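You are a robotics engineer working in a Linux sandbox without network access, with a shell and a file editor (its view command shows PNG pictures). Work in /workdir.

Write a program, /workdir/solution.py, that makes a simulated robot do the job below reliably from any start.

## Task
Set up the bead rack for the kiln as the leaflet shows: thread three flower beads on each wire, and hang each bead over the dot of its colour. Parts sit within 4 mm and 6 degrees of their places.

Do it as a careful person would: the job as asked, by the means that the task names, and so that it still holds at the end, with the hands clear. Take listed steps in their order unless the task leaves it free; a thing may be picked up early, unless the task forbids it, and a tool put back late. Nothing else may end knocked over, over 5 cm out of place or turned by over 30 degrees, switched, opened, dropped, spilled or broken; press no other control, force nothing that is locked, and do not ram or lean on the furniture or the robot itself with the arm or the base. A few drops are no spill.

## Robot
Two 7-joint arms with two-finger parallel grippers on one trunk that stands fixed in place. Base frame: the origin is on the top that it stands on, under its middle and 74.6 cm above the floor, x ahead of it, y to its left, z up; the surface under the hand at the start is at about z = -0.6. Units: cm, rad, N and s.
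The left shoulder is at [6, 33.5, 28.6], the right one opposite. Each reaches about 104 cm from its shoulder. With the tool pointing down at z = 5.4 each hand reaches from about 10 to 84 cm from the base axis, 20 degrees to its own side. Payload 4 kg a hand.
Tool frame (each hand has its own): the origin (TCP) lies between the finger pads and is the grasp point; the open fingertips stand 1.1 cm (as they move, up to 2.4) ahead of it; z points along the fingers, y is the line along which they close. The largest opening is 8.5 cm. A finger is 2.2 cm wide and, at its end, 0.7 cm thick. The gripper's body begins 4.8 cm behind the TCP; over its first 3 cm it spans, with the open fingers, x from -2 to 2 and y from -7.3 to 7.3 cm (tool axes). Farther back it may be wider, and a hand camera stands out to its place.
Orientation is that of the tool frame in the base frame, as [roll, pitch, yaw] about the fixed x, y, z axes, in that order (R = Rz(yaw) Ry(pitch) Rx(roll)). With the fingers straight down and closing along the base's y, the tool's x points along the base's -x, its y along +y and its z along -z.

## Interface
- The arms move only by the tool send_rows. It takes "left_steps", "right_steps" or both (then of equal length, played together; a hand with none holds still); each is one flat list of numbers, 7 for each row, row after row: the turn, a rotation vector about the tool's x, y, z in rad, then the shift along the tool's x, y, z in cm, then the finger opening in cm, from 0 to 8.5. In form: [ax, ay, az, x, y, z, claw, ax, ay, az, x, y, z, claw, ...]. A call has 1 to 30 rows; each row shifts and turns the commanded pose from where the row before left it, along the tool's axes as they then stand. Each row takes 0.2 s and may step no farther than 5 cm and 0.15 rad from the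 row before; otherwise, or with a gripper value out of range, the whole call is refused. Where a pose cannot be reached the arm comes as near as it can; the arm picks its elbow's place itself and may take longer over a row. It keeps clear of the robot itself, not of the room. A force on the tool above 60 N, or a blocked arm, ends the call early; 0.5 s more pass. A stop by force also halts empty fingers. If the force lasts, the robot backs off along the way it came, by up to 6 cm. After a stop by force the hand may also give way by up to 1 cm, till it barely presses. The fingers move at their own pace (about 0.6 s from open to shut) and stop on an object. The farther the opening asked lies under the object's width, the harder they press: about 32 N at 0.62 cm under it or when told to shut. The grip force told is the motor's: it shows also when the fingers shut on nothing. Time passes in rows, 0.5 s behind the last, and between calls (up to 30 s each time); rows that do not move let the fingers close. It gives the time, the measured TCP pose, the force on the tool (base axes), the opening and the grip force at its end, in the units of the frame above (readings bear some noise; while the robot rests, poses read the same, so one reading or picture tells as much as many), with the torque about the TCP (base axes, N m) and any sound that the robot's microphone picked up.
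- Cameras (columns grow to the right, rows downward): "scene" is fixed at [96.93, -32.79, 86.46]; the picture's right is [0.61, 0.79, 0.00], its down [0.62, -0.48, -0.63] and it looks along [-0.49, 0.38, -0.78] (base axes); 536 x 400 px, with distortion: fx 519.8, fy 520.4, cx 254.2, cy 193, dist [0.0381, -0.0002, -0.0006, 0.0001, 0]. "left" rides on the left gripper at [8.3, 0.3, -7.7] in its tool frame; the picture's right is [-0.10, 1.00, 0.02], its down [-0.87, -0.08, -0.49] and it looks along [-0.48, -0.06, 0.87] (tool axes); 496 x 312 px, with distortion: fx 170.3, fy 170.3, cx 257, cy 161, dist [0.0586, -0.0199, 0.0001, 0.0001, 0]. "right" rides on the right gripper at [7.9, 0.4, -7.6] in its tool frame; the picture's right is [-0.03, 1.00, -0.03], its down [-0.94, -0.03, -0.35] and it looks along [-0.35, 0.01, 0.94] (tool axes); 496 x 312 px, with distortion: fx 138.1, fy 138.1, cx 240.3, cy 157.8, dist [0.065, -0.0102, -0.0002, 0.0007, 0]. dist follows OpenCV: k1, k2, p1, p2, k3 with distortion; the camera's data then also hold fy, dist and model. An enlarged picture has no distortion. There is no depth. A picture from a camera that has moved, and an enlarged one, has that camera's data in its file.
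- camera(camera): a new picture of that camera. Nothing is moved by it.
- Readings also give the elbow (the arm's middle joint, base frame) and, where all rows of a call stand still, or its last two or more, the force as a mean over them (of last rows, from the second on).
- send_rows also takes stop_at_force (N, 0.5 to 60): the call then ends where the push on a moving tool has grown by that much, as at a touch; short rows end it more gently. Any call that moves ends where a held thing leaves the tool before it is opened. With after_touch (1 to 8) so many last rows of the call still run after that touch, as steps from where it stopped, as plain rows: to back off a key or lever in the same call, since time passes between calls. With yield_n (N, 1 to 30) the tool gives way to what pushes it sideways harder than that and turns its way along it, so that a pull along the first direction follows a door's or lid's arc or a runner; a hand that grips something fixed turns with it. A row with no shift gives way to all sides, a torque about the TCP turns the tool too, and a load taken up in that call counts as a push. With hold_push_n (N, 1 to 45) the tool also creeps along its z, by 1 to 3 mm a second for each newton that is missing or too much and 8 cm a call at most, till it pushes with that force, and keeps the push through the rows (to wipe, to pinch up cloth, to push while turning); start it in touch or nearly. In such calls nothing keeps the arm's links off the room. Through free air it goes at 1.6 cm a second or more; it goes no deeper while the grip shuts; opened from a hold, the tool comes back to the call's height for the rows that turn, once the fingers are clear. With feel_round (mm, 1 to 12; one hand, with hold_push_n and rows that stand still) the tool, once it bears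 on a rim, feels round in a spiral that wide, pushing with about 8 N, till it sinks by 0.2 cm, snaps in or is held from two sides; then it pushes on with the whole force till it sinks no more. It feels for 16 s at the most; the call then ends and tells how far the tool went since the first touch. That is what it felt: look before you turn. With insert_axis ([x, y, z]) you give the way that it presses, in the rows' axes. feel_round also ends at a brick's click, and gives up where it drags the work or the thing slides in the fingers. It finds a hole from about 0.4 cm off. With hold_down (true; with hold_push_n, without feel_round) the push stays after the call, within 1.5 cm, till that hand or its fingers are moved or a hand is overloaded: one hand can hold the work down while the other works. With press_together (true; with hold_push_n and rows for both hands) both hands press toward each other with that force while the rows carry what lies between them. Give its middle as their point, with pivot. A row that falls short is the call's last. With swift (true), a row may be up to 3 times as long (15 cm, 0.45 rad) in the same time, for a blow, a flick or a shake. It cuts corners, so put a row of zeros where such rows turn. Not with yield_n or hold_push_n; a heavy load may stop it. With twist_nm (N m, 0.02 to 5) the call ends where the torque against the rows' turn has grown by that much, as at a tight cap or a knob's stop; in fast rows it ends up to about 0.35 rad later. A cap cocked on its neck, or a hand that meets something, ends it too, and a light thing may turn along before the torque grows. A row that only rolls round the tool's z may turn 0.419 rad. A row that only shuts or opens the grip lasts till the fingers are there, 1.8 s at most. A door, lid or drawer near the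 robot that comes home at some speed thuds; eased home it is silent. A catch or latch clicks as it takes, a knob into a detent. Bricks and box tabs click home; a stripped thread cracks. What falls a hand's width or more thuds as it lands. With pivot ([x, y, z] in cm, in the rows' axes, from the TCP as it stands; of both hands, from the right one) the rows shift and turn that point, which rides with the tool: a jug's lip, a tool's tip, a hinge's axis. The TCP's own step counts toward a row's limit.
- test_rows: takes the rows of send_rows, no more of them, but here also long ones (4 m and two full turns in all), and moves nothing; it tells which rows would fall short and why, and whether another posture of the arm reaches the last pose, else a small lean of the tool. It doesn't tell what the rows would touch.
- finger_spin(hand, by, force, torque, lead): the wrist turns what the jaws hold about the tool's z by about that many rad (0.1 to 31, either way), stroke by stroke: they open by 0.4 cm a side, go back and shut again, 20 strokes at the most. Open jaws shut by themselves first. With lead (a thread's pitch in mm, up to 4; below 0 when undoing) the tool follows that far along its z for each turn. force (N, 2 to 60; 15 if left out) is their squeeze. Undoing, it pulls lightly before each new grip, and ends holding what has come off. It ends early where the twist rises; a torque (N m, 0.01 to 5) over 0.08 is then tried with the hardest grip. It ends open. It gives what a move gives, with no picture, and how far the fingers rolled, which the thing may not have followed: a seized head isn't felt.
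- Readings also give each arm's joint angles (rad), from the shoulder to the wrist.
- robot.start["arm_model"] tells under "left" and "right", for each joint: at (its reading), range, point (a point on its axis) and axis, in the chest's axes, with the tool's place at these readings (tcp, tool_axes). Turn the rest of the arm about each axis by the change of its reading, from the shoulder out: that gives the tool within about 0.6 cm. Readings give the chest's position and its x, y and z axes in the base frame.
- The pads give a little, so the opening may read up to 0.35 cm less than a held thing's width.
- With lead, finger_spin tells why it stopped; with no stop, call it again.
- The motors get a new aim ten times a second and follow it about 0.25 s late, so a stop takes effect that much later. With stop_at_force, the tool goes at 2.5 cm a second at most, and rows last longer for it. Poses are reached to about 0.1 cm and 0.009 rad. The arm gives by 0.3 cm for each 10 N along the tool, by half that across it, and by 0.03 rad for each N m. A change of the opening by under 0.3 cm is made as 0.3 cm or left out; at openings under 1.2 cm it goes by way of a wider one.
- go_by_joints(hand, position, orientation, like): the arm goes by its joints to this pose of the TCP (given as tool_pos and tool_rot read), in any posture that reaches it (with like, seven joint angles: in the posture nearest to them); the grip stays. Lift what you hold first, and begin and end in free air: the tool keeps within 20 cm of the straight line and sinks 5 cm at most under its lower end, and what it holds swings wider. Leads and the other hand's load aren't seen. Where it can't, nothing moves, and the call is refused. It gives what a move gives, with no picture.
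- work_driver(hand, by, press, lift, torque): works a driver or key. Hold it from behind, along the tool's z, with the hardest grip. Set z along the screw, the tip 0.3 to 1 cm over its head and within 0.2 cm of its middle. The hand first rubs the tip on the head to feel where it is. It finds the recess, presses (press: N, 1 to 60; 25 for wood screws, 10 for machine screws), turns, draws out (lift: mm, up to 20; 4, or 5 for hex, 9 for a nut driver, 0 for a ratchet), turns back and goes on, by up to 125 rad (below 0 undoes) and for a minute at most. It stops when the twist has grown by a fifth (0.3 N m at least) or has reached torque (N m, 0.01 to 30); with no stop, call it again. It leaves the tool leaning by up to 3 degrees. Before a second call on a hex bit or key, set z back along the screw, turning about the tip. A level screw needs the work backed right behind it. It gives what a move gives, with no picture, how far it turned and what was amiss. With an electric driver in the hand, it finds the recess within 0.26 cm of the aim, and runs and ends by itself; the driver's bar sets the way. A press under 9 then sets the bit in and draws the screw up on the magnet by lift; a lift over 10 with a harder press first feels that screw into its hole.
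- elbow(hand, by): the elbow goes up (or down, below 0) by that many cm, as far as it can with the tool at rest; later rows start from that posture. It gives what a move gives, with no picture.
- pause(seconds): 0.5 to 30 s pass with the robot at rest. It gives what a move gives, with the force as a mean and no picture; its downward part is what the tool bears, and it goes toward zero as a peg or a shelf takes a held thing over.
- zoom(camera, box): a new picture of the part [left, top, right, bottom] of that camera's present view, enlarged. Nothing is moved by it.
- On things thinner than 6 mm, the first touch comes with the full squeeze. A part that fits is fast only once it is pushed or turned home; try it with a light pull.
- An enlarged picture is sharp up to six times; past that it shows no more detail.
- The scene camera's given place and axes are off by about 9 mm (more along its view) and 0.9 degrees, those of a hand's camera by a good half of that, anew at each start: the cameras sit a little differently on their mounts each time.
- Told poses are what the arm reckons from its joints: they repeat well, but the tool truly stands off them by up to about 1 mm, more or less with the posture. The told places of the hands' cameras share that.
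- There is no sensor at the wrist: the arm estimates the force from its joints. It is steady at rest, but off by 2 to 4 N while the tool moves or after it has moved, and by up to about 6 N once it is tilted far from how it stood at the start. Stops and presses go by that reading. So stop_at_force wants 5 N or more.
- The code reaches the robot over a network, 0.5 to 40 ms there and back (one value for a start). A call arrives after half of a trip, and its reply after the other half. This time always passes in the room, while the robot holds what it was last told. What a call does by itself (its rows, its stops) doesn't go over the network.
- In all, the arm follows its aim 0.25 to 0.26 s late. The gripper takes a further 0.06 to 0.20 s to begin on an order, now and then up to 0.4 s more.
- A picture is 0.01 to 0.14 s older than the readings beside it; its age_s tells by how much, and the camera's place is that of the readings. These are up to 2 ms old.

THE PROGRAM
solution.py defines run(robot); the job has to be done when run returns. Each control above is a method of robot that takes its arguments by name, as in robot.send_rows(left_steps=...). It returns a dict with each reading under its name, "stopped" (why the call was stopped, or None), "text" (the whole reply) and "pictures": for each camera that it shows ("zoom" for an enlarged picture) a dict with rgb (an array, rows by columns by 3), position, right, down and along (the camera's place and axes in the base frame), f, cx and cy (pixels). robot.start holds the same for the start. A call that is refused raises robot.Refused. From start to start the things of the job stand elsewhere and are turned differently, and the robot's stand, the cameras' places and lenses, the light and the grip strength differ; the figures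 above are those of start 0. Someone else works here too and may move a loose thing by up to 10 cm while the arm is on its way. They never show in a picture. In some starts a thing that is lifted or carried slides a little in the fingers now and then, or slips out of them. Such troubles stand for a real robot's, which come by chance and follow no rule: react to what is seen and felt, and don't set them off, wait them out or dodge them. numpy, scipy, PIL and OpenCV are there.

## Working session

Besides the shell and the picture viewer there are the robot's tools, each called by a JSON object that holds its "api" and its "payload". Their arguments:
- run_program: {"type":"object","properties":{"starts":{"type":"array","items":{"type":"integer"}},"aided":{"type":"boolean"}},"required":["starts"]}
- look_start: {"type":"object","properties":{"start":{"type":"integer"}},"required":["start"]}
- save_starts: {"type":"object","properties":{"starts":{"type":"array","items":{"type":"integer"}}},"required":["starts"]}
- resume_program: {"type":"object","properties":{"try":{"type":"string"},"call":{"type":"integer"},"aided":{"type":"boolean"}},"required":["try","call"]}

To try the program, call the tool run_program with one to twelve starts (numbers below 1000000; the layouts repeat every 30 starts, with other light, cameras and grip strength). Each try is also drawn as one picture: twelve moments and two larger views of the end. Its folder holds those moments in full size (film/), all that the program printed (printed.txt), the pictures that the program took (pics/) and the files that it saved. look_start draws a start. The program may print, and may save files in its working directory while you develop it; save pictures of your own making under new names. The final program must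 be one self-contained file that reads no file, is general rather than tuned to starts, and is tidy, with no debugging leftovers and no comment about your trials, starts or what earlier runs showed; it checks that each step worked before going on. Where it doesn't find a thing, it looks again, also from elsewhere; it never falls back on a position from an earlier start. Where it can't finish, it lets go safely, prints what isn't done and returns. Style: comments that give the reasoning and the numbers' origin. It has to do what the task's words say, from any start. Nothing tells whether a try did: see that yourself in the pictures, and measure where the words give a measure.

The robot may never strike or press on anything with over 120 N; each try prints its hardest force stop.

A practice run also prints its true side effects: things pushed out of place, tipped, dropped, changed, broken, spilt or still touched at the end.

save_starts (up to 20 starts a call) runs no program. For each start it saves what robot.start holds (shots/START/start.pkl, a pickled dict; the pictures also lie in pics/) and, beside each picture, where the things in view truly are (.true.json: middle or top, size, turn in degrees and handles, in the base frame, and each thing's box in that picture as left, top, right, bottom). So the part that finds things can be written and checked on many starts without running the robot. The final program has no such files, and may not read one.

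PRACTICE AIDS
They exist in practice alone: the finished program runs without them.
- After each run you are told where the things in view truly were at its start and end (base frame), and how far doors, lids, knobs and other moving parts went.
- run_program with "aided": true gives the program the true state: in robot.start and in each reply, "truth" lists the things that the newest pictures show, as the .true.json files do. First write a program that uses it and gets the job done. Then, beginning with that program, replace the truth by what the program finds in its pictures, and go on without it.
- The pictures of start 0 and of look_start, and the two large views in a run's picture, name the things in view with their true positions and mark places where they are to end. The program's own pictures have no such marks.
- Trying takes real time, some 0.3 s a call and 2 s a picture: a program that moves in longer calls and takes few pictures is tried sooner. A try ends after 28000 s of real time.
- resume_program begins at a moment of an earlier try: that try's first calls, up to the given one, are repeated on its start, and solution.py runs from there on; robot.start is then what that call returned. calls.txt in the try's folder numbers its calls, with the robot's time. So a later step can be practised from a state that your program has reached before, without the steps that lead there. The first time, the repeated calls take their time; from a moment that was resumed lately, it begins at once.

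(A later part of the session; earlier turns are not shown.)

```bash
cd /workdir && cat src/30_things.py
```

```text
class Part:
    """A loose part. Its x axis runs along a plate or wire, and through a bead's hole.

    A part is measured by laying pairs of probes across the edges that a camera would see, and
    seeking the pose in which most pairs have the part's stuff on their inner side only.
    """

    AXIS = np.array([1.0, 0.0, 0.0])
    landmark = [0, 0, 0]    # the middle of what is measured
    either_way = 0.0        # what an edge counts for when it is brighter outside

    def __init__(self, stuff, scale, centre, axes):
        self.stuff, self.scale, self.centre, self.axes = stuff, scale, centre, axes
        self.match = 0.0

    @property
    def axis(self):
        return self.axes[:, 0]

    @property
    def found(self):
        return self.match > self.sure

    def at(self, points):
        return self.centre + self.scale * np.asarray(points, float) @ self.axes.T

    def posed(self, centre, axes=None):
        return type(self)(self.stuff, self.scale, centre, self.axes if axes is None else axes)

    def reversed(self):
        return self.posed(self.centre, self.axes * [-1, -1, 1])

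    def seen_from(self, pos, axes):
        """The part in the axes of a hand with this pose."""
        return self.posed((self.centre - pos) @ axes, axes.T @ self.axes)

    def coincides(self, other, within=1.0):
        """Whether two sightings can only be of one part."""
        gap = (other.centre - self.centre) * [1, 1, 0.5]
        return other.stuff == self.stuff and np.linalg.norm(gap) < within

    def play(self):
        """The shifts and turns by which a measured part may still be off, or have been nudged."""
        return 0.8 * self.axes.T[:2], 0.06 * self.axes.T[2]

    def settled(self, floor, pictures, palette):
        """The part as it would come to rest, where that is surer than its measured pose."""
        return self

    def beads_on(self, pictures, palette):
        """The beads that the pictures show threaded on it."""
        return []

    def fitted(self, pictures, palette, shifts, turns=()):
        """The part in the pose that matches the pictures best. It may lie off the present one by
        any share of each shift and of each turn (a rotation vector), either way."""
        images = [palette.likeness(picture.tones, self.stuff) for picture in pictures]
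        freedom = block_diag(np.reshape(shifts, (-1, 3)), np.reshape(turns, (-1, 3)))
        travel = np.linalg.norm(freedom * np.repeat([1, self.reach], 3), axis=1)

        def poses(shares):
            change = np.atleast_2d(shares) @ freedom
            return (self.centre + change[:, :3],
                    Rotation.from_rotvec(change[:, 3:]).as_matrix() @ self.axes)

        def match(shares, gap):
            centres, axes = poses(shares)
            total, count = 0, 0
            for picture, image in zip(pictures, images):
                eyes = (picture.eye - centres)[:, None] @ axes / self.scale
                *pair, weight = self.probes(eyes, gap)
                inner, outer = (centres[:, None] + self.scale * side @ axes.transpose(0, 2, 1)
                                for side in pair)
                step = np.tanh(2 * (picture.sample(image, inner) - picture.sample(image, outer)))
                step += (1 + self.either_way) * np.maximum(-step, 0) * bool(self.either_way)
                seen = picture.shows(outer)
                total += np.sum(step * weight * seen, axis=1)
                count += np.sum(weight * np.where(seen, 1, 0.3), axis=1)
            return total / count

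        # Differential evolution, with the probes closing in on the edges as it settles.
        random = np.random.default_rng(0)
        trials = np.vstack([0 * travel, random.uniform(-1, 1, (300 * len(travel), len(travel)))])
        for gap in np.geomspace(0.4, 0.05, 30):
            # Where the pictures leave it open, the present pose is preferred.
            best = trials[np.argsort(0.02 * np.sum(trials ** 2, 1) - match(trials, gap))[:20]]
            a, b, c = best[random.integers(20, size=(3, 100))]
            jitter = random.normal(size=a.shape) * np.minimum(0.2 * gap / travel, 0.3)
            trials = np.vstack([best, np.clip(a + 0.7 * (b - c) + jitter, -1, 1)])
        found = self.posed(*(each[0] for each in poses(np.median(best, axis=0))))
        found.match = match(np.median(best, axis=0), 0.15)[0]
        return found


class Bead(Part):
    name, reach, sure, sure_close = "bead", BEAD_RADIUS, 0.62, 0.45

    @property
    def flat(self):
        return abs(self.axis[2]) > np.cos(0.3)      # the axis is measured to 0.2 rad

    def doubt(self):
        return np.diag([1.6, 1.6, 2.0]), 1.6 * self.axes.T[1:]

    def play(self):
        return 0.8 * LEVEL, []

    def outline(self):
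        return self.centre + 2.5 * np.vstack([LEVEL, -LEVEL])

    def settled(self, floor, pictures, palette):
        # A bead may overhang an edge, so the level next above counts as well.
        for height in floor + self.scale * (BEAD_THICK / 2 + np.array([0, BOARD_THICK])):
            if self.flat and abs(self.centre[2] - height) < 0.55:
                lying = self.posed(np.r_[self.centre[:2], height], frame(UP))
                return lying.fitted(pictures, palette, 0.4 * LEVEL)
        return self

    def probes(self, eyes, gap):
        """The outline of a drum with rounded edges, which the petals fill to 0.4 mm but for the
        narrow cuts between them, and the mouth of the hole."""
        rounding, radius, half = 0.35, BEAD_RADIUS, 0.66
        sight = unit(eyes)
        facing = sight[..., :1]
        near = np.where(facing < 0, -1, 1)
        spokes = circle(32)
        out = near * unit(np.cross(np.cross(self.AXIS, spokes), sight))
        rim = ((radius - rounding) * spokes + rounding * out
               + (half - rounding) * np.tanh(50 * out[..., :1]) * self.AXIS)
        flank = unit(np.cross(self.AXIS, sight)) * np.repeat([[-1], [1]], 4, axis=0)
        side = radius * flank + np.tile([-0.36, -0.12, 0.12, 0.36], 2)[:, None] * self.AXIS
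        mouth = BEAD_MOUTH * spokes + near * BEAD_THICK / 2 * self.AXIS
        # The wall between mouth and valleys is only 6 mm wide.
        inner = [rim - gap * out, side - gap * flank, mouth + min(gap, 0.3) * spokes]
        outer = [rim + gap * out, side + gap * flank, mouth - min(gap, 0.3) * spokes]
        square = np.abs(facing[:, 0])
        weight = np.repeat(np.hstack([square ** 0, np.sqrt(1 - square ** 2), square]),
                           [32, 8, 32], axis=1)
        return np.concatenate(inner, 1), np.concatenate(outer, 1), weight

    def body(self):
        return self.at(np.vstack([BEAD_RADIUS * circle(16) + x * self.AXIS for x in (-0.6, 0.6)]))


class ThreadedBead(Bead):
    """A bead on a level wire, seen from above. Its faces lie in shade, so the lit band of its rim
    tells its place three times better than its outline does."""

    def probes(self, eyes, gap):
        near = unit(eyes * [0, 1, 1])
        flank = np.cross(self.AXIS, near)
        angles = np.tile(np.linspace(-0.9, 0.9, 10), 2)[:, None]
        face = np.repeat([[-1], [1]], 10, axis=0) * self.AXIS
        arcs = ((BEAD_RADIUS + BEAD_VALLEY) / 2 * (np.cos(angles) * near + np.sin(angles) * flank)
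                + 0.67 * face)
        aside = flank * np.repeat([[-1], [1]], 4, axis=0)
        sides = 1.4 * aside + np.tile([-0.36, -0.12, 0.12, 0.36], 2)[:, None] * self.AXIS
        wide = max(gap, 0.15)       # either a petal or a valley may be at the side
        return (np.hstack([arcs - gap * face, sides - wide * aside]),
                np.hstack([arcs + gap * face, sides + wide * aside]), 1.0)


class Wire(Part):
    name, reach, sure, sure_close = "wire", WIRE_LONG / 2, 0.45, 0.25
    shown_from = -9.6

    def doubt(self):
        """Along its z, the line of sight, it may be anywhere from the bench to the rack's top."""
        return self.axes.T * [[4], [0.7], [6]], self.axes.T[1:] * [[0.6], [0.05]]

    def coincides(self, other, within=1.0):
        along, *aside = (other.centre - self.centre) @ self.axes
        return other.stuff == self.stuff and np.linalg.norm([along / 4, *aside]) < within

    def settled(self, floor, pictures, palette):
        lying = floor + WIRE_RADIUS * self.scale
        if self.centre[2] < lying + 0.3:
            return self.posed(np.r_[self.centre[:2], lying], frame(level(bearing(self.axis))))
        return self.posed(self.centre, frame(self.axis))

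    def beads_on(self, pictures, palette):
        guesses = [ThreadedBead(colour, self.scale, self.at([0, 0, -BEAD_SAG]), self.axes)
                   for colour in COLOURS]
        beads = [bead.fitted(pictures, palette, self.axes.T[:2] * [[9], [0.3]]) for bead in guesses]
        return [bead for bead in beads if bead.found]

    def outline(self):
        return self.at(block((-11, 11), 0, 0, step=5.5))

    def along(self, part):
        """How far along the wire a part is, from its middle."""
        return (part.centre - self.centre) @ self.axis

    def carries(self, bead):
        aside = bead.centre - self.centre - self.along(bead) * self.axis
        return (np.linalg.norm(aside) < 0.7 and abs(self.along(bead)) < self.reach
                and abs(bead.axis @ self.axis) > 0.7)

    def hinders(self, bead):
        """By how much it is in the way of fingers round a loose bead, which reach out 3.3 cm."""
        along, aside, _ = (bead.centre - self.centre) @ frame(self.axis)
        return max(0, 3.3 - np.hypot(max(abs(along) - self.reach * self.scale, 0), aside))

    def covers(self, bead):
        """Whether lifting the bead would lift the wire too."""
        over = self.centre + self.along(bead) * self.axis
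        return self.hinders(bead) > 3.3 - BEAD_RADIUS - 2 * WIRE_RADIUS and over[2] > bead.centre[2]

    def probes(self, eyes, gap):
        """The flanks and the ends, which are half balls."""
        line = np.linspace(self.shown_from, 9.6, 25)[:, None] * self.AXIS
        flank = unit(np.cross(self.AXIS, eyes))
        way = np.repeat([[-1], [1]], 3, axis=0) * self.AXIS
        balls = (WIRE_LONG / 2 - WIRE_RADIUS) * way
        sight = unit(eyes - balls)
        onward = unit(np.cross(np.cross(sight, way), sight))
        out = np.hstack([flank * np.repeat([[-1], [1]], 25, axis=0),
                         unit(onward + flank * np.tile([-0.5, 0, 0.5], 2)[:, None])])
        core = np.vstack([line, line, balls])
        weight = np.repeat([1, 2], [50, 6]) * (core[:, 0] > self.shown_from - 1)
        return core + max(WIRE_RADIUS - gap, 0) * out, core + (WIRE_RADIUS + gap) * out, weight

    def body(self):
        return self.at(block((-10, 10), (-WIRE_RADIUS, WIRE_RADIUS), WIRE_RADIUS))


class Tip(Wire):
    """A wire of which only the front third shows, ahead of fingers and beads."""

    shown_from, sure = 3.5, 0.7
    either_way = 0.8        # it gleams, and is seen against the dark bench


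class Plate(Part):
    """Its z axis points to the notched edge."""

    name, reach, sure, sure_close = "plate", PLATE_LONG / 2, 0.75, 0.45
    landmark = [0, 0, PLATE_HIGH / 2]
    either_way = 0.5        # the hand's shadow can make it darker than the board

    def doubt(self):
        return np.diag([1.4, 1.4, 2.0]), 0.12 * self.axes.T[1:]

    def outline(self):
        return self.at(block((-8, 8), 0, PLATE_HIGH / 2, step=4))

    def probes(self, eyes, gap):
        """The four lands of the notched edge, its ends, and the dark throats of the notches."""
        top, half = PLATE_HIGH / 2, PLATE_THICK / 2
        lands = np.r_[1.1:4:0.7, 6.1, 6.7]
        inner, outer = [], []
        for side in (-1, 1):
            for x in np.r_[lands, -lands]:
                inner.append([x, side * (half - gap), top])
                outer.append([x, side * (half + gap), top])
            for y in (-0.4, 0, 0.4):
                inner.append([side * (PLATE_LONG / 2 - gap), y, top])
                outer.append([side * (PLATE_LONG / 2 + gap), y, top])
                for x in np.array([-1, 0, 1]) * DOT_PITCH[1]:
                    inner.append([x + side * (NOTCH_THROAT / 2 + gap), y, top - 0.65])
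                    outer.append([x + side * max(NOTCH_THROAT / 2 - gap, 0), y, top - 0.65])
        return np.array(inner), np.array(outer), 1.0

    def body(self):
        return self.at(block((-7, 7), (-0.7, 0.7), (-3.3, 3.3), step=0.7))


class FallenPlate(Plate):
    """A plate on its face. Its z axis points up from that, and its y axis to the notched edge."""

    landmark = [0, 0, PLATE_THICK / 2]
    either_way = 0.0

    def doubt(self):
        return np.diag([1.6, 1.6, 2.0]), self.axes.T * [[0.5], [0.25], [0.15]]

    def outline(self):
        return self.at(block((-8, 8), (-4, 4), 0, step=8))

    def probes(self, eyes, gap):
        """The outline of the upper face. Only the notches tell which way round it lies."""
        end, top = PLATE_LONG / 2, PLATE_HIGH / 2
        edges = []      # a point of the outline, and the way out from it
        for side in (-1, 1):
            edges += [[side * x, y, 0, np.sign(y)] for x in (1.3, 2.5, 3.7, 6.4) for y in (-top, top)]
            edges += [[side * end, y, side, 0] for y in np.linspace(-2.8, 2.8, 5)]
            for x in np.array([-1, 0, 1]) * DOT_PITCH[1]:
                edges += [[x + side * (NOTCH_MOUTH + NOTCH_THROAT) / 4, top - 0.33, -0.8 * side, 0.6],
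                          [x + side * NOTCH_THROAT / 2, top - 0.9, -side, 0]]
        points, out = np.insert(np.hsplit(np.array(edges), 2), 2, 0, axis=2)
        return points + self.landmark - gap * out, points + self.landmark + gap * out, 1.0

    def body(self):
        return self.at(block((-7, 7), (-3.3, 3.3), (-0.7, 0.7), step=0.7))


def disc(radius):
    return cv2.getStructuringElement(cv2.MORPH_ELLIPSE, (2 * round(radius) + 1,) * 2)


def peaks(strength, least, apart):
    """The indices of a map's peaks, strongest first."""
    strength = strength.copy()
    while strength.max() > least:
        index = np.unravel_index(strength.argmax(), strength.shape)
        yield index
        cv2.circle(strength, (int(index[1]), int(index[0])), round(apart), 0, -1)


def bench(rack, height, step):
    """A level grid over all that lies between the leaflet and the bench's front edge."""
    return sheet(rack.at(0, 1, height), rack.u, rack.v, 61, 25, step)


def spot_beads(pictures, palette, board, rack):
    """Bead-sized patches of bead colour, the most distinct first."""
    step = 0.125
    grid = bench(board, 0.4, step)       # midway between beads on the board and beside it
    beads = []
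    for colour in COLOURS:
        strength = np.zeros(grid.shape[:2], np.float32)
        for picture in pictures:
            seen = picture.shows(grid).astype(np.uint8)
            left, top, width, height = cv2.boundingRect(seen)
            if min(width, height) < 3 / step:
                continue
            window = np.s_[top:top + height, left:left + width]
            tones = picture.sample(picture.tones, grid[window])
            image = blur(palette.likeness(tones, colour), 1)
            coloured = palette.coloured(blur(tones, 1), colour) * seen[window]
            for place in picture.onto(rack.dots(), grid[0, 0, 2]):
                coloured[np.linalg.norm(grid[window] - place, axis=2) < 1.2 * DOT_RADIUS] = 0
            # Fill the hole, then drop what is thinner than a bead that stands on its rim.
            image = cv2.morphologyEx(image, cv2.MORPH_CLOSE, disc(0.6 / step))
            image = cv2.morphologyEx(image, cv2.MORPH_OPEN, disc(0.4 / step))
            around = np.sort([shift(image, spoke[1:] * 2.1 / step, order=0, mode="nearest")
                              for spoke in circle(12)], axis=0)[-3]
            kernel = np.float32(disc(1.3 / step))
            filled = cv2.filter2D(coloured, -1, kernel / kernel.sum())
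            own = np.tanh(image - around) * filled * (filled > 0.35) * seen[window]
            strength[window] = np.maximum(strength[window], blur(own, 0.25 / step))
        for index in peaks(strength, 0.2, 2.2 / step):
            beads.append(Bead(colour, rack.scale, grid[index], frame(UP)))
            beads[-1].match = strength[index]
    return sorted(beads, key=lambda bead: -bead.match)


def spot_level(model, pictures, palette, board, width):
    """Parts that lie level at about the model's height, the most distinct first. The model's
    probes, turned every way, are slid over a plan view that keeps details of about this width."""
    step, half = 0.125, 88
    grid = bench(board, board.local(model.at(model.landmark))[2], step)
    total, count = np.zeros((2, *grid.shape[:2]), np.float32)
    for picture in pictures:
        image = picture.sample(palette.likeness(picture.tones, model.stuff), grid)
        seen = picture.shows(grid)
        total += seen * np.tanh(3 * (blur(image, 0.8) - blur(image, 0.7 * width / step)))
        count += seen
    image = total / np.maximum(count, 1)
    pair = [model.at(side).reshape(-1, 3) - model.centre
            for side in model.probes(np.array([[1000 * UP]]), 0.25)[:2]]
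    spins, scores = [turn(angle * UP) for angle in np.arange(0, 2 * np.pi, 0.05)], []
    for spin in spins:
        kernel = np.zeros((2 * half + 1,) * 2, np.float32)
        for points, sign in zip(pair, (1, -1)):
            cells = np.rint(np.array([board.v, board.u]) @ spin @ points.T / step).astype(int)
            np.add.at(kernel, tuple(cells + half), sign / len(points) / 2)
        scores.append(cv2.filter2D(image, -1, kernel))
    strength, best = np.max(scores, axis=0), np.argmax(scores, axis=0)
    parts = []
    for index in islice(peaks(strength, 0.25, 2.5 / step), 10):
        part = model.posed(np.r_[grid[index][:2], model.centre[2]], spins[best[index]] @ model.axes)
        if not any(part.coincides(other, 2) for other in parts):
            parts.append(part.fitted(pictures, palette, part.axes.T[:2] * [[2], [0.5]], 0.06 * UP))
    return sorted(parts, key=lambda part: -part.match)


def spot_plates(pictures, palette, board, rack):
    for kind, height in ((Plate, PLATE_HIGH / 2), (FallenPlate, PLATE_THICK)):
        model = kind("wood", board.scale, board.at(0, 0, height), np.eye(3))
        yield from (plate for plate in spot_level(model, pictures, palette, board, PLATE_THICK)
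                    if plate.match > 0.6)


def spot_wires(pictures, palette, board, rack):
    model = Wire("steel", board.scale, board.at(0, 0, WIRE_RESTING), np.eye(3))
    return [wire.posed(wire.centre, frame(wire.axis, pictures[0].eye - wire.centre))
            for wire in spot_level(model, pictures, palette, board, 2 * WIRE_RADIUS) if wire.found]
```

```bash
cd /workdir && cat src/10_base.py src/15_hand.py
```

```text
from contextlib import suppress
from heapq import heapify, heappop, heappush
from itertools import islice, product

import cv2
import numpy as np
from scipy.linalg import block_diag
from scipy.ndimage import shift
from scipy.optimize import least_squares
from scipy.spatial import KDTree
from scipy.spatial.transform import Rotation

# --- The kit, in cm at full size. All its parts share one scale (0.92 to 1), which is read off
# --- the spacing of the dots. Sizes are measured in rectified close-ups. Rack axes: u runs along
# --- the wires to the robot's left, v away from the robot, heights count from the board's top.
DOT_PITCH = np.array([4.6, 5.0])
DOT_RADIUS = 0.75
FOOT_HALF = np.array([10.5, 8.5])
FOOT_TOP = 1.6
RIM_HALF, RIM_TOP = np.array([1.4, 7.7]), 2.6       # the rims round the two slots
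SLOT_U = 8.0
BOARD_MIDDLE = np.array([0.0, 2.5])
BOARD_HALF = np.array([42.0, 15.0])
BOARD_THICK = 1.2
PLATE_LONG, PLATE_HIGH, PLATE_THICK = 14.0, 6.6, 1.4
NOTCH_MOUTH, NOTCH_THROAT, NOTCH_DEEP = 1.6, 0.55, 1.2
WIRE_LONG, WIRE_RADIUS = 20.0, 0.19
WIRE_HUNG = FOOT_TOP + PLATE_HIGH - NOTCH_DEEP + WIRE_RADIUS
REST_MIDDLE = np.array([27.0, -4.0])    # the two notched bars on the board that offer the wires
REST_BAR_U, REST_PITCH, REST_TOP, WIRE_RESTING = 7.2, 4.0, 2.6, 1.75
REST_BAR_HALF = np.array([0.6, 6.0])
BEAD_RADIUS, BEAD_VALLEY, BEAD_THICK = 1.45, 1.12, 1.4      # six petals: tips and valleys
BEAD_MOUTH, BEAD_BORE = 0.54, 0.4       # radii
BEAD_SAG = BEAD_BORE - WIRE_RADIUS      # a hanging bead's middle lies this far under the wire's
COLOURS = ("blue", "pink", "yellow")
# The leaflet, 42 cm wide, stands somewhere between robot and board and leans back.
LEAFLET_FRONT, LEAFLET_SPAN, LEAFLET_HIGH, LEAFLET_LEAN = -13.3, 36.0, 27.5, 0.53

# --- The robot.
ROW_SHIFT, ROW_TURN, ROWS_A_CALL = 4.5, 0.145, 30   # just inside the limits of send_rows
CLEAR_HEIGHT = 11.0     # above the board: whatever travels passes 2.5 cm over the finished rack
TOUCH_N = 7         # safely above the 2 to 4 N that the force reading errs by in motion
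GRIP_ROOM = 0.6     # the gap round the fingers that is ample; a sixth of it will do at a pinch
# The bench may end at a wall 62 cm aside. The arm is 5 cm thick, and the elbow's place less sure.
ELBOW_ROOM, WRIST_ROOM = 51, 55.5
UP = np.array([0.0, 0.0, 1.0])
LEVEL = np.eye(3)[:2]


class Setback(Exception):
    """A step did not work; the job looks at things afresh and tries again."""


class NoWay(Setback):
    """A move was not begun, for want of reach or room."""


def unit(vector):
    return vector / np.maximum(np.linalg.norm(vector, axis=-1, keepdims=True), 1e-12)


def wrap(angle, period=2 * np.pi):
    return (angle + period / 2) % period - period / 2


def level(angle):
    """The level unit vector at this bearing."""
    return np.array([np.cos(angle), np.sin(angle), 0.0])


def bearing(vector):
    return np.arctan2(vector[1], vector[0])


def turn(rotation_vector):
    return cv2.Rodrigues(np.asarray(rotation_vector, float))[0]


def rotation(matrix):
    return Rotation.from_matrix(matrix).as_rotvec()


def swing(start, end):
    """The shortest rotation vector that takes one unit vector to another."""
    axis = np.cross(start, end)
    return unit(axis) * np.arctan2(np.linalg.norm(axis), start @ end)


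def downward(heading, lean=0.0):
    """Tool axes with the fingers down and the camera's side (tool x) at the heading.
    A positive lean swings the fingers out towards that side, which lifts the camera."""
    x = level(heading)
    return np.column_stack([x, np.cross(-UP, x), -UP]) @ turn([0, lean, 0])


def overhead(axes):
    """The way up that stays between the pads of a hand in this posture."""
    return unit(UP - axes[2, 1] * axes[:, 1])


def block(*spans, step=0.5):
    """Points that fill a box, given by its (low, high) or its one value along each axis."""
    lines = [np.linspace(np.min(span), np.max(span), int(np.ceil(np.ptp(span) / step)) + 1)
             for span in spans]
    return np.stack(np.meshgrid(*lines), axis=-1).reshape(-1, len(spans))


def circle(count):
    """Unit vectors round the x axis."""
    angles = np.arange(count) * 2 * np.pi / count
    return np.column_stack([0 * angles, np.cos(angles), np.sin(angles)])


def frame(axis, upward=UP):
    """Right-handed axes whose x is this one, and whose z points upward as far as it can."""
    y = unit(np.cross(upward, axis) + 1e-6 * np.cross([1, 0, 0], axis))
    return np.column_stack([axis, y, np.cross(axis, y)])


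def fingertip(opening):
    """How far the fingertips stand ahead of the TCP. They swing on 5.7 cm links, from 2.37 cm
    when shut (felt by touch) to 1.1 cm when wide open."""
    sine = opening / 2 / 5.715 - 0.103
    return 2.37 + 5.715 * (np.sqrt(1 - sine ** 2) - 0.9947)


class Picture:
    """An enlarged picture, which is free of distortion, with its camera's corrected pose."""

    def __init__(self, data, correction, cast):
        self.rgb = data["rgb"]
        # Lightness, redness and yellowness. They are logarithmic, so shade shifts the first and
        # leaves the other two nearly alone; the 6 keeps the grain of dark places small.
        mix = np.float32([[0.3, 1, 0.5], [0.55, -1, 0.5], [0.15, 0, -1]])
        self.tones = np.log(blur(np.float32(self.rgb), 0.7) + 6) @ mix - np.float32([0, *cast])
        self.focal, self.centre = data["f"], np.array([data["cx"], data["cy"]])
        self.told = told_pose(data)
        self.correct(correction)

    def correct(self, correction):
        self.eye, self.axes = corrected(*self.told, correction)
        return self

    def project(self, points):
        local = (points - self.eye) @ self.axes
        return local[..., :2] / np.maximum(local[..., 2:], 1e-3) * self.focal + self.centre

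    def shows(self, points, margin=1):
        pixels = self.project(points)
        size = np.array(self.rgb.shape[1::-1])
        return np.all((pixels >= margin) & (pixels <= size - 1 - margin), axis=-1)

    def onto(self, point, height):
        """Where the line of sight through a point meets the level plane at this height."""
        ray = point - self.eye
        return self.eye + ray * (height - self.eye[2]) / ray[..., 2:]

    def sample(self, image, points):
        """What an image of this picture's size holds at a grid of places."""
        pixels = self.project(points).astype(np.float32)
        return cv2.remap(image, pixels, None, cv2.INTER_LINEAR, borderMode=cv2.BORDER_REPLICATE)


def told_pose(data):
    axes = np.column_stack([data["right"], data["down"], data["along"]])
    return np.array(data["position"], float), Rotation.from_matrix(axes).as_matrix()


def corrected(eye, axes, correction):
    """A camera's pose after a shift and a turn in its own axes."""
    return eye + axes @ correction[:3], axes @ turn(correction[3:])


def sheet(middle, across, along, half_across, half_along, step):
    """A plane grid of places: columns run across, rows along."""
    a, b = (np.arange(-round(half / step), round(half / step) + 1) * step
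            for half in (half_across, half_along))
    return middle + a[None, :, None] * across + b[:, None, None] * along


def blur(image, sigma):
    return cv2.GaussianBlur(image, (0, 0), sigma)


class Camera:
    """The fixed scene camera, and the base of a hand's camera."""

    def __init__(self, robot, name):
        self.robot, self.name = robot, name
        self.lens = robot.start["pictures"][name]
        self.correction = np.zeros(6)
        self.cast = np.zeros(2)     # the hue in which it shows grey things

    def told(self):
        return told_pose(self.lens)

    def look(self, target, radius):
        """An enlarged picture of the ball round the target, at most the sharp six times."""
        eye, axes = corrected(*self.told(), self.correction)
        lens = self.lens
        height, width = lens["rgb"].shape[:2]
        local = (target - eye) @ axes
        rim = local + radius * unit(np.cross(local, [[1, 0, 0], [-1, 0, 0], [0, 1, 0], [0, -1, 0]]))
        pixels = rim[:, :2] / np.maximum(rim[:, 2:], 1) * lens["f"] + [lens["cx"], lens["cy"]]
        pixels = np.clip(pixels, 0, [width, height])
        size = np.array([width, height])
        half = size / 2 * max(1 / 6, *(np.ptp(pixels, axis=0) / size))
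        middle = np.clip((pixels.min(0) + pixels.max(0)) / 2, half, size - half)
        box = [int(round(edge)) for edge in (*(middle - half), *(middle + half))]
        reply = self.robot.zoom(camera=self.name, box=box)
        return Picture(reply["pictures"]["zoom"], self.correction, self.cast)


def hand_boxes(opening, closing):
    """The hand as boxes in tool axes (low and high corner), with what the fingers sweep as they
    shut from one opening to the other. Sizes are from the data sheet and from side views."""
    tip, inner, outer = fingertip(closing), closing / 2, opening / 2
    finger = np.array([[[-1.1, inner, tip - 0.6], [1.1, outer + 0.7, tip]],
                       [[-1.1, inner, tip - 4.0], [1.1, outer + 1.45, tip - 0.6]],
                       [[-1.6, 0, -4.8], [1.6, outer + 3.4, tip - 4.0]]])       # knuckle
    mirrored = np.sort(finger * [1, -1, 1], axis=1)
    body = [[[-2, -7.3, -8.1], [2, 7.3, -4.8]],         # linkage
            [[-5.6, -4.8, -30], [9.9, 4.8, -8.0]]]      # wrist with the cameras
    return np.vstack([finger, mirrored, body])


class Hand(Camera):
    """One arm with its gripper and camera. Both hands share the dict of newest readings."""

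    def __init__(self, robot, name, readings):
        super().__init__(robot, name)
        self.readings = readings
        self.asked = min(self.opening, 8.5)
        self.load, self.load_width = [], 0.0    # the held part and those on it, in tool axes
        eye, axes = told_pose(self.lens)
        self.mount = (eye - self.pos) @ self.axes, self.axes.T @ axes
        self.model = {key: np.array(value) for key, value in robot.start["arm_model"][name].items()}
        tcp, _, points, joint_axes = self.links(self.joints)
        self.shoulder = np.r_[points[0, :2], points[1, 2]]
        self.length = np.linalg.norm(tcp - points[5])
        self.roll_sense = -np.sign(joint_axes[6] @ self.axes[:, 2])
        self.side = np.sign(self.shoulder[1])

    @property
    def pos(self):
        return np.array(self.readings[self.name + "_tool_pos"], float)

    @property
    def axes(self):
        return Rotation.from_euler("xyz", self.readings[self.name + "_tool_rot"]).as_matrix()

    @property
    def opening(self):
        return self.readings[self.name + "_opening"]

    @property
    def joints(self):
        return np.array(self.readings[self.name + "_joint angles"], float)

    def told(self):
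        return self.pos + self.axes @ self.mount[0], self.axes @ self.mount[1]

    def body(self):
        boxes = hand_boxes(self.opening, self.opening)
        return self.pos + np.vstack([block(*box.T, step=1.5) for box in boxes]) @ self.axes.T

    # --- What is held

    def hold(self, parts):
        """Notes that these parts, as they now stand, ride with the hand."""
        self.load = [part.seen_from(self.pos, self.axes) for part in parts]

    def held(self):
        pos, axes = self.pos, self.axes
        return [part.posed(pos + axes @ part.centre, axes @ part.axes) for part in self.load]

    def has_lost_load(self):
        return bool(self.load) and self.opening < 0.4 * self.load_width

    def pose_for(self, centre, axes):
        """The hand's pose that gives the held part this one."""
        own = axes @ self.load[0].axes.T
        return centre - own @ self.load[0].centre, own

    # --- Planning

    def links(self, joints):
        """The tool's pose, and a point on each joint's axis and that axis, at these angles."""
        model = self.model
        origin = np.array(self.readings["chest position"], float)
        axes = np.array(self.readings["chest axes"], float).T
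        points, joint_axes = [], []
        for point, axis, change in zip(model["point"], model["axis"], joints - model["at"]):
            points.append(origin + axes @ point)
            joint_axes.append(axes @ axis)
            axes = axes @ turn(axis * change)
            origin = points[-1] - axes @ point
        return (origin + axes @ model["tcp"], axes @ model["tool_axes"].T,
                np.array(points), np.array(joint_axes))

    def span(self, pos, axes):
        """The line from shoulder to wrist, which can be 24.3 to 73.5 cm long."""
        return pos - self.length * axes[:, 2] - self.shoulder

    def posture(self, pos, axes):
        """The tool's lean (a rotation vector) and heading, and the bearing of the wrist from the
        shoulder. The last joint stands at about heading less bearing, and ends at 3.05 rad."""
        lean, outward = swing(-UP, axes[:, 2]), bearing(self.span(pos, axes))
        return lean, outward + wrap(bearing(turn(-lean) @ axes[:, 0]) - outward), outward

    def reaches(self, pos, axes):
        """A quick first test, with a margin."""
        _, heading, outward = self.posture(pos, axes)
        return 26 < np.linalg.norm(self.span(pos, axes)) < 72 and abs(heading - outward) < 2.7

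    def path(self, poses, pace=1.0):
        """One pose for each row on the way through these. The heading turns the way round that
        the last joint allows."""
        pos = self.pos
        lean, heading, outward = self.posture(pos, self.axes)
        wound = outward + self.roll_sense * self.joints[6]
        heading = wound + wrap(heading - wound)
        path = []
        for goal, goal_axes in poses:
            goal_lean, goal_heading, _ = self.posture(goal, goal_axes)
            angle = np.linalg.norm(goal_lean - lean) + abs(goal_heading - heading)
            count = int(max(np.linalg.norm(goal - pos) / ROW_SHIFT / pace, angle / ROW_TURN)) + 1
            for share in np.arange(1, count + 1) / count:
                path.append((pos + share * (goal - pos),
                             turn(lean + share * (goal_lean - lean))
                             @ downward(heading + share * (goal_heading - heading))))
            pos, lean, heading = goal, goal_lean, goal_heading
        return path

    def rows(self, path):
        before = [(self.pos, self.axes), *path]
        return [[*rotation(axes.T @ goal_axes), *((goal - pos) @ axes), self.asked]
                for (pos, axes), (goal, goal_axes) in zip(before, path)]

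    def steps(self, rows):
        return {self.name + "_steps": [float(number) for row in rows for number in row]}

    def nearer(self, joints, pos, axes, lift=False):
        """One step of the joints towards a pose, by the arm's own rule: it changes them as little
        as it can. Also gives the joints' places, and how far the elbow stands out of the upright
        plane through shoulder and wrist. Lifting the elbow brings that down to 4 cm."""
        tcp, tool_axes, points, joint_axes = self.links(joints)
        lever = np.hstack([np.cross(joint_axes, tcp - points) / 100, joint_axes]).T
        miss = np.r_[(pos - tcp) / 100, rotation(axes @ tool_axes.T)]
        normal = unit(np.cross(UP, points[5] - self.shoulder))
        swivel = (points[3] - self.shoulder) @ normal
        if lift:
            sway = np.cross(joint_axes, points[3] - points) @ normal * (np.arange(7) < 3)
            lever = np.vstack([lever, sway / 100])
            miss = np.r_[miss, (np.clip(swivel, -4, 4) - swivel) / 100]
        change = lever.T @ np.linalg.solve(lever @ lever.T + 1e-5 * np.eye(len(miss)), miss)
        return joints + change / max(1, np.abs(change).max() / 0.3), points, abs(swivel)

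    def rehearse(self, path):
        """Cuts a path into legs between which the elbow has to be lifted, for nothing else keeps
        it off the walls. Also tells whether the arm has room and its joints have range."""
        joints, legs, fits = self.joints, [[]], True
        low, high = self.model["range"].T.copy()
        low[4], high[4] = -2.2, 2.2     # beyond that the wrist has flipped over, and stays so
        low, high = np.minimum(low + 0.03, joints - 0.01), np.maximum(high - 0.03, joints + 0.01)
        _, points, swivel = self.nearer(joints, self.pos, self.axes)
        room = np.maximum(self.side * points[:, 1] + 1, np.repeat([ELBOW_ROOM, WRIST_ROOM], [4, 3]))
        for pose in path:
            if swivel > 12 or swivel > 6 and self.side * points[3, 1] > ELBOW_ROOM - 6:
                legs.append([])
                resting = self.links(joints)[:2]
                for _ in range(10):
                    joints = self.nearer(joints, *resting, lift=True)[0]
            for _ in range(2):
                joints, points, swivel = self.nearer(joints, *pose)
            legs[-1].append(pose)
            fits &= np.all((low < joints) & (joints < high) & (self.side * points[:, 1] < room))
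        return legs, fits

    def can_follow(self, path):
        if not self.rehearse(path)[1]:
            return False
        # The robot knows best where it would meet itself; it takes longer rows for that.
        stride = len(path) // ROWS_A_CALL + 1
        reply = self.robot.test_rows(**self.steps(self.rows(path[::-stride][::-1])))
        return "fall short" not in reply["text"]

    # --- Moving

    def send(self, rows, **options):
        """Plays rows, and tells why they were stopped, if they were."""
        for first in range(0, len(rows), ROWS_A_CALL):
            reply = self.robot.send_rows(**self.steps(rows[first:first + ROWS_A_CALL]), **options)
            self.readings.update(reply)
            if self.has_lost_load():
                raise Setback(f"a part slipped out of the {self.name} hand")
            if "out of reach" in reply["text"]:
                raise Setback(f"the {self.name} hand could not reach")
            if reply["stopped"]:
                return reply["stopped"]
        return None

    def follow(self, poses, pace=1.0):
        for index, leg in enumerate(self.rehearse(self.path(poses, pace))[0]):
            if index:
                with suppress(self.robot.Refused):
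                    self.readings.update(self.robot.elbow(hand=self.name, by=20))
            stopped = self.send(self.rows(leg))
            if stopped or leg and np.linalg.norm(self.pos - leg[-1][0]) > 1.0:
                raise Setback(f"the {self.name} hand did not get there ({stopped or 'fell short'})")

    def settle(self, pos, axes):
        """Moves end 1 mm off, at times 2 mm; this makes the worse ones good."""
        for _ in range(3):
            askew = np.linalg.norm(rotation(self.axes.T @ axes))
            if np.linalg.norm(self.pos - pos) > 0.13 or askew > 0.012:
                self.follow([(pos, axes)])

    def feel(self, way, step=0.3):
        """Creeps this far, and tells how much of it was left undone by a touch."""
        goal = self.pos + way
        path = self.path([(goal, self.axes)], step / ROW_SHIFT)
        touched = self.send(self.rows(path), stop_at_force=TOUCH_N)
        return (goal - self.pos) @ unit(way) if touched else 0.0

    def move_by(self, way, pace=1.0):
        self.follow([(self.pos + way, self.axes)], pace)

    def grip(self, opening):
        """Sets the fingers, and gives the opening that they came to."""
        self.asked = float(np.clip(opening, 0, 8.5))
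        self.send([[0, 0, 0, 0, 0, 0, self.asked]])
        return self.opening

    def straighten(self, pos, axes):
        """Goes by the joints to a pose with the camera outward, and the elbow over the line from
        shoulder to wrist. From there every joint has room either way."""
        facing = self.model["axis"][0, 2] * bearing(pos - self.shoulder)
        with suppress(self.robot.Refused):      # then the rehearsals work round the posture
            self.readings.update(self.robot.go_by_joints(
                hand=self.name, position=pos.tolist(),
                orientation=Rotation.from_matrix(axes).as_euler("xyz").tolist(),
                like=[float(facing), 0.3, 0, 1.5, 0, 1.3, 0]))
```

```bash
cd /workdir && cat src/20_foot.py
```

```text
class Rack:
    """The rack's axes and scale. The origin is on the board's top under the foot's middle."""

    def __init__(self, origin, angle, scale):
        self.origin, self.angle, self.scale = np.array(origin, float), angle, scale
        self.u, self.v = level(angle), level(angle - np.pi / 2)
        self.top = self.at(0, 0, FOOT_TOP)

    def moved(self, middle, angle):
        return Rack([*middle[:2], self.origin[2]], angle, self.scale)

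    def place(self, points):
        """The base-frame places of full-size rack coordinates."""
        return self.origin + self.scale * (points @ np.array([self.u, self.v, UP]))

    def at(self, u, v, height=0.0):
        return self.place(np.array([u, v, height]))

    def local(self, points):
        return (points - self.origin) @ np.column_stack([self.u, self.v, UP]) / self.scale

    def dots(self):
        """The nine dots, row by row from the robot outward, each row along u."""
        return np.array([self.at(*(DOT_PITCH * [column, row]), FOOT_TOP)
                         for row in (-1, 0, 1) for column in (-1, 0, 1)])


class Palette:
    """The three colours as the dots show them in this light."""

    # For each colour, a mix of redness and yellowness in which it stands out from wood and from
    # the other two, and which glare and shade change little.
    TELLING = {"blue": [-1, -0.2], "pink": [1, -0.5], "yellow": [-1.4, 1]}

    def __init__(self, dot_hues):
        # Blue is the least red of the three, and yellow is far yellower than pink.
        redness, yellowness = dot_hues.T
        middle = (yellowness.max() + np.median(yellowness)) / 2
        names = np.where(redness < (redness.min() + np.median(redness)) / 2, "blue",
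                         np.where(yellowness > middle, "yellow", "pink"))
        self.pattern = names.reshape(3, 3).tolist()
        self.hues = {name: np.median(dot_hues[names == name], axis=0) for name in COLOURS}
        # The blend of the three that has the hue of white flecks and of steel.
        self.grey = np.dot([0.42, 0.33, 0.25], list(self.hues.values()))

    def coloured(self, tones, colour):
        """1 on a bead of this colour, which has 0.7 of its dot's strength; 0 on wood, with 0.15."""
        mix = np.divide(self.TELLING[colour], (self.hues[colour] - self.grey) @ self.TELLING[colour])
        return (1 + np.tanh((tones[..., 1:] @ np.float32(mix) - 0.42) / 0.2)) / 2

    def likeness(self, tones, stuff):
        """An image in which things of this stuff are brighter than all that is round them."""
        if stuff == "wood":     # a plate's top has less shade than the board below
            return 6 * tones[..., 0]
        if stuff == "steel":    # dark and without colour; yellowness is the grainier measure
            return -1.5 * tones[..., 0] - 6 * np.hypot(tones[..., 1], 0.4 * tones[..., 2])
        # A bench can have a bead's very hue, but it is darker. Black has a lightness of 2.
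        return (tones[..., 0] - 2) * self.coloured(tones, stuff)


def round_spots(picture, middle, half, step):
    """The dot-sized round spots on the level plane through the middle, each as a row of
    four pairs: x and y, its pixel, its hue counted from that of the wood round it, and that."""
    grid = sheet(middle, level(0), level(np.pi / 2), half, half, step)
    hue = blur(picture.sample(picture.tones, grid)[..., 1:].copy(), 0.04 / step + 0.5)
    # A median over 4 cm is the wood's hue, as a dot covers a tenth of that square.
    width = int(2 / step) * 2 + 1
    levels = np.clip(hue * 70 + 90, 0, 255).astype(np.uint8)
    wood = np.dstack([cv2.medianBlur(levels[..., i].copy(), width) for i in (0, 1)])
    wood = (wood - np.float32(89.5)) / 70
    hues, contrast = np.dstack([hue - wood, wood]), np.linalg.norm(hue - wood, axis=2)
    peak = cv2.dilate(blur(contrast, 0.15 / step), np.ones((width // 3, width // 3)))
    # The palest dot, the pink one, stands out by 0.4; its edge is where half of that is left.
    mask = (contrast > peak / 2) & (peak > 0.17) & picture.shows(grid)
    count, labels, stats, _ = cv2.connectedComponentsWithStats(mask.astype(np.uint8))
    spots = []
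    for label in range(1, count):
        if not 0.5 < stats[label, 4] * step ** 2 / (np.pi * DOT_RADIUS ** 2) < 1.5:
            continue
        inside = labels == label
        points = grid[inside]
        narrow, wide = np.sqrt(np.linalg.eigvalsh(np.cov(points[:, :2].T)))
        filled = len(points) * step ** 2 / (4 * np.pi * narrow * wide + 1e-9)
        if narrow > (0.9 - step) * wide and filled > 0.96 and picture.shows(points, 3).all():
            place = points.mean(0)
            spots.append([*place[:2], *picture.project(place), *np.median(hues[inside], axis=0)])
    return np.reshape(spots, (-1, 8))


def find_dots(picture, middle, half, step, least=7):
    """The rack whose grid of dots the picture shows, and the spot of each dot seen, by number."""
    spots = round_spots(picture, middle, half, step)
    seen = spots[:, 0] + 1j * spots[:, 1]       # as complex numbers, a product scales and turns
    pattern = Rack(np.zeros(3), 0, 1).dots() @ [1, 1j, 0]
    best = None
    for first, second in zip(*np.nonzero(np.abs(np.abs(seen[:, None] - seen) - 4.5) < 0.7)):
        for anchor in pattern[[0, 1, 3, 4, 6, 7]]:
            factor = (seen[second] - seen[first]) / DOT_PITCH[0]
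            gaps = np.abs((seen[first] + (pattern - anchor) * factor)[:, None] - seen)
            dots = np.flatnonzero(gaps.min(1) < 1.0)
            if len(dots) < least or factor.imag < 0:
                continue
            matches = gaps.argmin(1)[dots]
            terms = np.column_stack([pattern[dots], np.ones(len(dots))])
            fit = np.linalg.lstsq(terms, seen[matches], rcond=None)[0]
            # The two pitches differ, so the grid fits worse when turned by a right angle.
            merit = len(dots) - 10 * np.abs(terms @ fit - seen[matches]).mean()
            if best is None or merit > best[0]:
                best = merit, fit, dict(zip(dots, spots[matches]))
    if best is None:
        return None, {}
    _, (factor, centre), found = best
    origin = [centre.real, centre.imag, middle[2] - FOOT_TOP * abs(factor)]
    return Rack(origin, np.angle(factor), abs(factor)), found


def adjust(rack, sightings, heights):
    """Fits the rack and each camera's correction to the dots as seen in several pictures.

    sightings: for each camera a list of (picture, spots by dot). heights: the foot's top as each
    hand felt it. An arm may be off by 1 mm, so each gets that much play in where it sees the foot.
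    """
    sightings = {camera: [seen for seen in own if seen[1]] for camera, own in sightings.items()}
    cameras = list(sightings)
    top = np.mean(list(heights.values()))

    def rack_of(values):
        return Rack([*values[:2], top - FOOT_TOP * values[3]], *values[2:4])

    def misfit(values):
        dots, terms = rack_of(values).dots(), []
        for camera, own in zip(cameras, values[4:].reshape(-1, 8)):
            shifted = dots + [*own[6:], heights.get(camera, top) - top]
            for picture, spots in sightings[camera]:
                seen = np.array(list(spots.values()))[:, 2:4]
                miss = picture.correct(own[:6]).project(shifted[list(spots)]) - seen
                terms.append(miss.ravel() / picture.focal / 0.0015)     # good to 1.5 mrad
            terms.append(own / [0.7, 0.7, 0.7, 0.012, 0.012, 0.012, 0.05, 0.05])    # as specified
        return np.concatenate(terms)

    start = np.r_[rack.origin[:2], rack.angle, rack.scale, np.zeros(8 * len(cameras))]
    values = least_squares(misfit, start, loss="soft_l1", x_scale="jac").x
    if np.percentile(np.abs(misfit(values)), 95) > 5:
        raise Setback("the foot did not stay in one place")
    for camera, own in zip(cameras, values[4:].reshape(-1, 8)):
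        camera.correction = own[:6]
    return rack_of(values)
```

```bash
cd /workdir && cat dev/data.py dev/state.py dev/rec.py dev/ed.py dev/build.py; ls dev; ls runs | tail -30
```

```text
import sys,pickle,glob,json,os,numpy as np,cv2
sys.path.insert(0,'/workdir/dev')
from lib import *
from mont import mont
class Run:
    def __init__(s,name):
        s.name=name; d=s.dir='/workdir/runs/'+name; P=pickle.load(open(d+'/log.pkl','rb')); s.start=P['start']; s.log=P['log']; s.extra=P['extra'] or {}
        s.rack=Rack(*s.extra['rack']) if 'rack' in s.extra else None
        fs=sorted(glob.glob(d+'/pics/*_zoom.png'),key=lambda f:int(os.path.basename(f).split('_')[0])); s.z=[e for e in s.log if e['call']=='zoom']
        for i,e in enumerate(s.log): e['i']=i+1
        for e,f in zip(s.z[::-1],fs[::-1]): e['file']=f
    def cast(s):
        if not hasattr(s,'_c'):
            f='/tmp/wb_'+s.name
            if 'cast' in s.extra: s._c=s.extra['cast']; s.pal=Palette.__new__(Palette); s.pal.__dict__=s.extra['pal']; return s._c
            if not os.path.exists(f):
                S={}
                for e in s.z:
                    if 'sight_dots' in e['stack'] or 'find_foot' in e['stack']: S.setdefault(e['kw']['camera'],[]).append(find_dots(s.pic(e,False),s.rack.top,12,0.05)[1])
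                pickle.dump(S,open(f,'wb'))
            S=pickle.load(open(f,'rb')); s.pal=Palette(np.array([np.median([x[d][4:6] for v in S.values() for x in v if d in x],0) for d in range(9)]))
            s._c={c:np.median([p[6:] for x in v for p in x.values()],0)+s.pal.grey for c,v in S.items() if any(v)}
        return s._c
    def pic(s,e,wb=True):
        c=e['corr'] if np.any(e['corr']) else s.extra.get('corr',{}).get(e['kw']['camera'],e['corr'])
        p=Picture(dict(e['pic'],rgb=cv2.imread(e['file'])[:,:,::-1].copy()),c,s.cast().get(e['kw']['camera'],[0,0]) if wb else [0,0]); p.e=e; return p
    def tagged(s,tag): return [s.pic(e) for e in s.z if (e['tag']==tag if isinstance(e['tag'],str) else tag in e['tag']['name'])]
def runs(pat='01[01]_*'):
    return [r for r in (Run(os.path.basename(d)) for d in sorted(glob.glob('/workdir/runs/'+pat))) if r.rack]
def bgr(p): return p.rgb[:,:,::-1].copy()

def palette(r):
    f=r.dir+'/pal.pkl'
    if not os.path.exists('/tmp/pal_'+r.name):
        top=r.rack.at(0,0,FOOT_TOP); H={}
        for p in r.tagged('cal')[:12]:
            for k,s in find_dots(p,top,12,0.05,5)[1].items(): H.setdefault(k,[]).append(s[4:])
        pickle.dump(np.array([np.median(H[k],0) for k in range(9)]),open('/tmp/pal_'+r.name,'wb'))
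    return Palette(pickle.load(open('/tmp/pal_'+r.name,'rb')))
def facing(p,X,half=2.2,step=0.042):
    d=unit(X-p.eye); a=unit(np.cross(p.axes[:,1],d)); b=np.cross(d,a); return sheet(X,a,b,half,half,step)
def colour_of(pal,p,X):
    T=p.sample(p.tones,facing(p,X,0.9)); return min(COLOURS,key=lambda c:np.percentile(pal.unlike(T,c),30))
def overlay(p,part,im=None,col=(0,255,0),k=1):
    im=cv2.resize(bgr(p),None,fx=k,fy=k) if im is None else im
    a,b,w=part.probes(((p.eye-part.centre)@part.axes/part.scale)[None,None],0.001)
    for q in p.project(part.at(a.reshape(-1,3))): cv2.circle(im,tuple(np.clip(((q+.5)*k-.5)*16,-1e5,1e5).astype(int).tolist()),14,col,-1,cv2.LINE_AA,4)
    return im
def beadcases():
    for r in runs():
        pal=palette(r); ps=r.tagged('flower')
        for X in sorted({tuple(p.e['tag']['centre']) for p in ps}):
            pp=[p for p in ps if tuple(p.e['tag']['centre'])==X]; yield r,pal,pp,pp[0].e['tag'],np.array(X),colour_of(pal,pp[0],np.array(X))
# state.py: job(RUN, CALL) -> a Job in the state of that call (no robot)
import sys,pickle,os
sys.path.insert(0,'/workdir/dev'); os.chdir('/workdir')
import lib
from lib import *
np.set_printoptions(precision=2,suppress=True,linewidth=200)
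class R:
    class Refused(Exception): pass
def job(run,k):
    P=pickle.load(open('runs/%s/log.pkl'%run,'rb')); X=P['extra']; r=R(); r.start=P['start']; J=Job(r); k-=X.get('offset',0)
    S=[e['state'] for e in P['log'][:k] if 'state' in e][-1]
    for e in P['log'][:k]: J.left.readings.update({a:b for a,b in e.items() if a.startswith(('left_','right_'))})
    up=lambda L:[getattr(lib,p[0])(*p[1:5]) for p in L]
    J.rack,J.board=Rack(*S['rack']),Rack(*X['board']); J.palette=Palette.__new__(Palette); J.palette.__dict__=X['pal']; J.parts=up(S['parts']); J.trouble=S['trouble']
    for c in(J.left,J.right,J.scene): c.correction=X['corr'][c.name]
    for h,(l,w,a) in zip((J.left,J.right),S['hands']): h.load,h.load_width,h.asked=up(l),w,a
    return J
import pickle, time, traceback, sys as _sys
class Rec:
    def __init__(s,robot):
        s._r=robot; s.start=robot.start; s.Refused=robot.Refused; s.log=[]; s.tag=''; s.t=0; s.fits=[]; s.notes=[]
    def __getattr__(s,name):
        f=getattr(s._r,name)
        def call(**kw):
            if s.t>LIMIT: raise KeyboardInterrupt('dev time limit')
            t0=time.time(); r=f(**kw); e={k:v for k,v in r.items() if k not in('pictures',)}
            if name=='zoom':
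                e['pic']={k:v for k,v in r['pictures']['zoom'].items() if k!='rgb'}
                e['corr']=_sys._getframe(1).f_locals['self'].correction.copy() if 'self' in _sys._getframe(1).f_locals else None
            e['real']=time.time()-t0; e['call']=name; e['kw']=kw; e['tag']=s.tag; e['stack']=_stack(); s.t=r.get('time',s.t); e['t']=s.t
            J=globals().get('JOB')
            if J and J.palette and name!='test_rows': e['state']=dict(parts=[_pk(p) for p in J.parts],rack=(J.rack.origin,J.rack.angle,J.rack.scale),trouble=J.trouble,hands=[([_pk(p) for p in h.load],h.load_width,h.asked) for h in(J.left,J.right)])
            s.log.append(e)
            return r
        return call
def _stack():
    st=[x.name for x in traceback.extract_stack()[:-2]]
    return st[len(st)-st[::-1].index('run'):]
LIMIT=globals().get('LIMIT',2500)
_pi=Picture.__init__
def _init(s,*a): _pi(s,*a); s.i=len(REC.log)
Picture.__init__=_init
_fit=Part.fitted
def _pk(p): return (type(p).__name__,p.stuff,p.scale,p.centre.copy(),p.axes.copy(),p.match)
def _fitted(s,pics,pal,shifts,turns=()):
    f=_fit(s,pics,pal,shifts,turns); REC.fits.append(dict(i=len(REC.log),t=REC.t,pics=[p.i for p in pics],a=_pk(s),b=_pk(f),shifts=shifts,turns=turns,stack=_stack())); return f
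Part.fitted=_fitted
_ji=Job.__init__
def _jinit(s,r):
    global JOB
    _ji(s,r); JOB=s
Job.__init__=_jinit
_print=print
def print(*a,**k):
    REC.notes.append((len(REC.log),REC.t,' '.join(map(str,a)))); _print('[%d t=%.0f]'%(len(REC.log),REC.t),*a,**k)
    if len(REC.notes)>globals().get('MAXNOTES',12): raise KeyboardInterrupt('too many setbacks')
_run=run
def run(robot):
    global REC
    REC=rec=Rec(robot); t=time.time()
    try: _run(rec)
    except KeyboardInterrupt as e: _print(e)
    except Exception: _print(''.join(traceback.format_exc().splitlines(True)[-7:]))
    finally:
        st=dict(robot.start); st['pictures']={c:dict(p,rgb=np.zeros_like(p['rgb'][:,:,:1])) for c,p in st.get('pictures',{}).items()}
        J=JOB; ex=dict(offset=globals().get('OFFSET',0),corr={c.name:c.correction for c in(J.left,J.right,J.scene)},cast={c.name:c.cast for c in(J.left,J.right,J.scene)},fits=rec.fits,notes=rec.notes,parts=[_pk(p) for p in J.parts],pal=J.palette and J.palette.__dict__)
        if J.rack: ex['rack']=(J.rack.origin,J.rack.angle,J.rack.scale); ex['board']=(J.board.origin,J.board.angle,J.board.scale)
        try: ex['end']=robot.camera(camera='scene').get('truth')
        except Exception: pass
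        pickle.dump({'start':st,'log':rec.log,'extra':ex},open('log.pkl','wb'))
        _print('real %.0f s cpu %.0f s'%(time.time()-t,time.process_time()))
def sub(f,*prs):
    import glob
    f=glob.glob('/workdir/src/'+f+'*')[0]; s=open(f).read()
    for a,b in zip(prs[::2],prs[1::2]):
        if isinstance(a,tuple):
            assert s.count(a[0])==1,(s.count(a[0]),a[0]); i=s.index(a[0]); j=s.index(a[1],i+1) if a[1] else len(s); s=s[:i]+b+s[j:]; continue
        assert s.count(a)==1,(s.count(a),a)
        s=s.replace(a,b)
    open(f,'w').write(s)
import sys,glob
# build.py -> final program ; build.py lib -> dev/lib.py only ; build.py dev [extra.py] -> with recorder
src='\n\n'.join(open(f).read().rstrip()+'\n' for f in sorted(glob.glob('/workdir/src/*.py')))
open('/workdir/dev/lib.py','w').write(src)
if sys.argv[1:2]==['dev']:
    for f in sys.argv[2:]: src+='\n\n'+open(f).read()
    src+='\n\n'+open('/workdir/dev/rec.py').read()
if sys.argv[1:2]!=['lib']: open('/workdir/solution.py','w').write(src)
all.txt
base0.py
base1.py
build.py
cal.py
colfit.py
colfit2.py
colfit3.py
collect.py
data.py
ed.py
exp.py
exp_elbow.py
exp_full.py
fake.py
fix.pkl
geo.py
hues.py
lay.py
lib.py
lib_old.py
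m.py
margins.py
meas.py
mont.py
mont0.png
mont1.png
moves.py
opt.py
ortho.py
pv.py
rec.py
refit.py
resume.py
samples.py
scat.py
show.py
state.py
t.py
t2.py
t3.py
tb.py
v.png
v2.png
why.py
015_start4
016_start0
016_start4
017_start1
017_start10
017_start4
017_start9
018_start1
019_start15
019_start16
019_start18
019_start2
019_start20
019_start22
019_start23
019_start27
019_start3
019_start7
020_start60
020_start61
020_start65
020_start66
020_start67
020_start68
020_start70
020_start71
020_start72
020_start73
020_start74
020_start77
```

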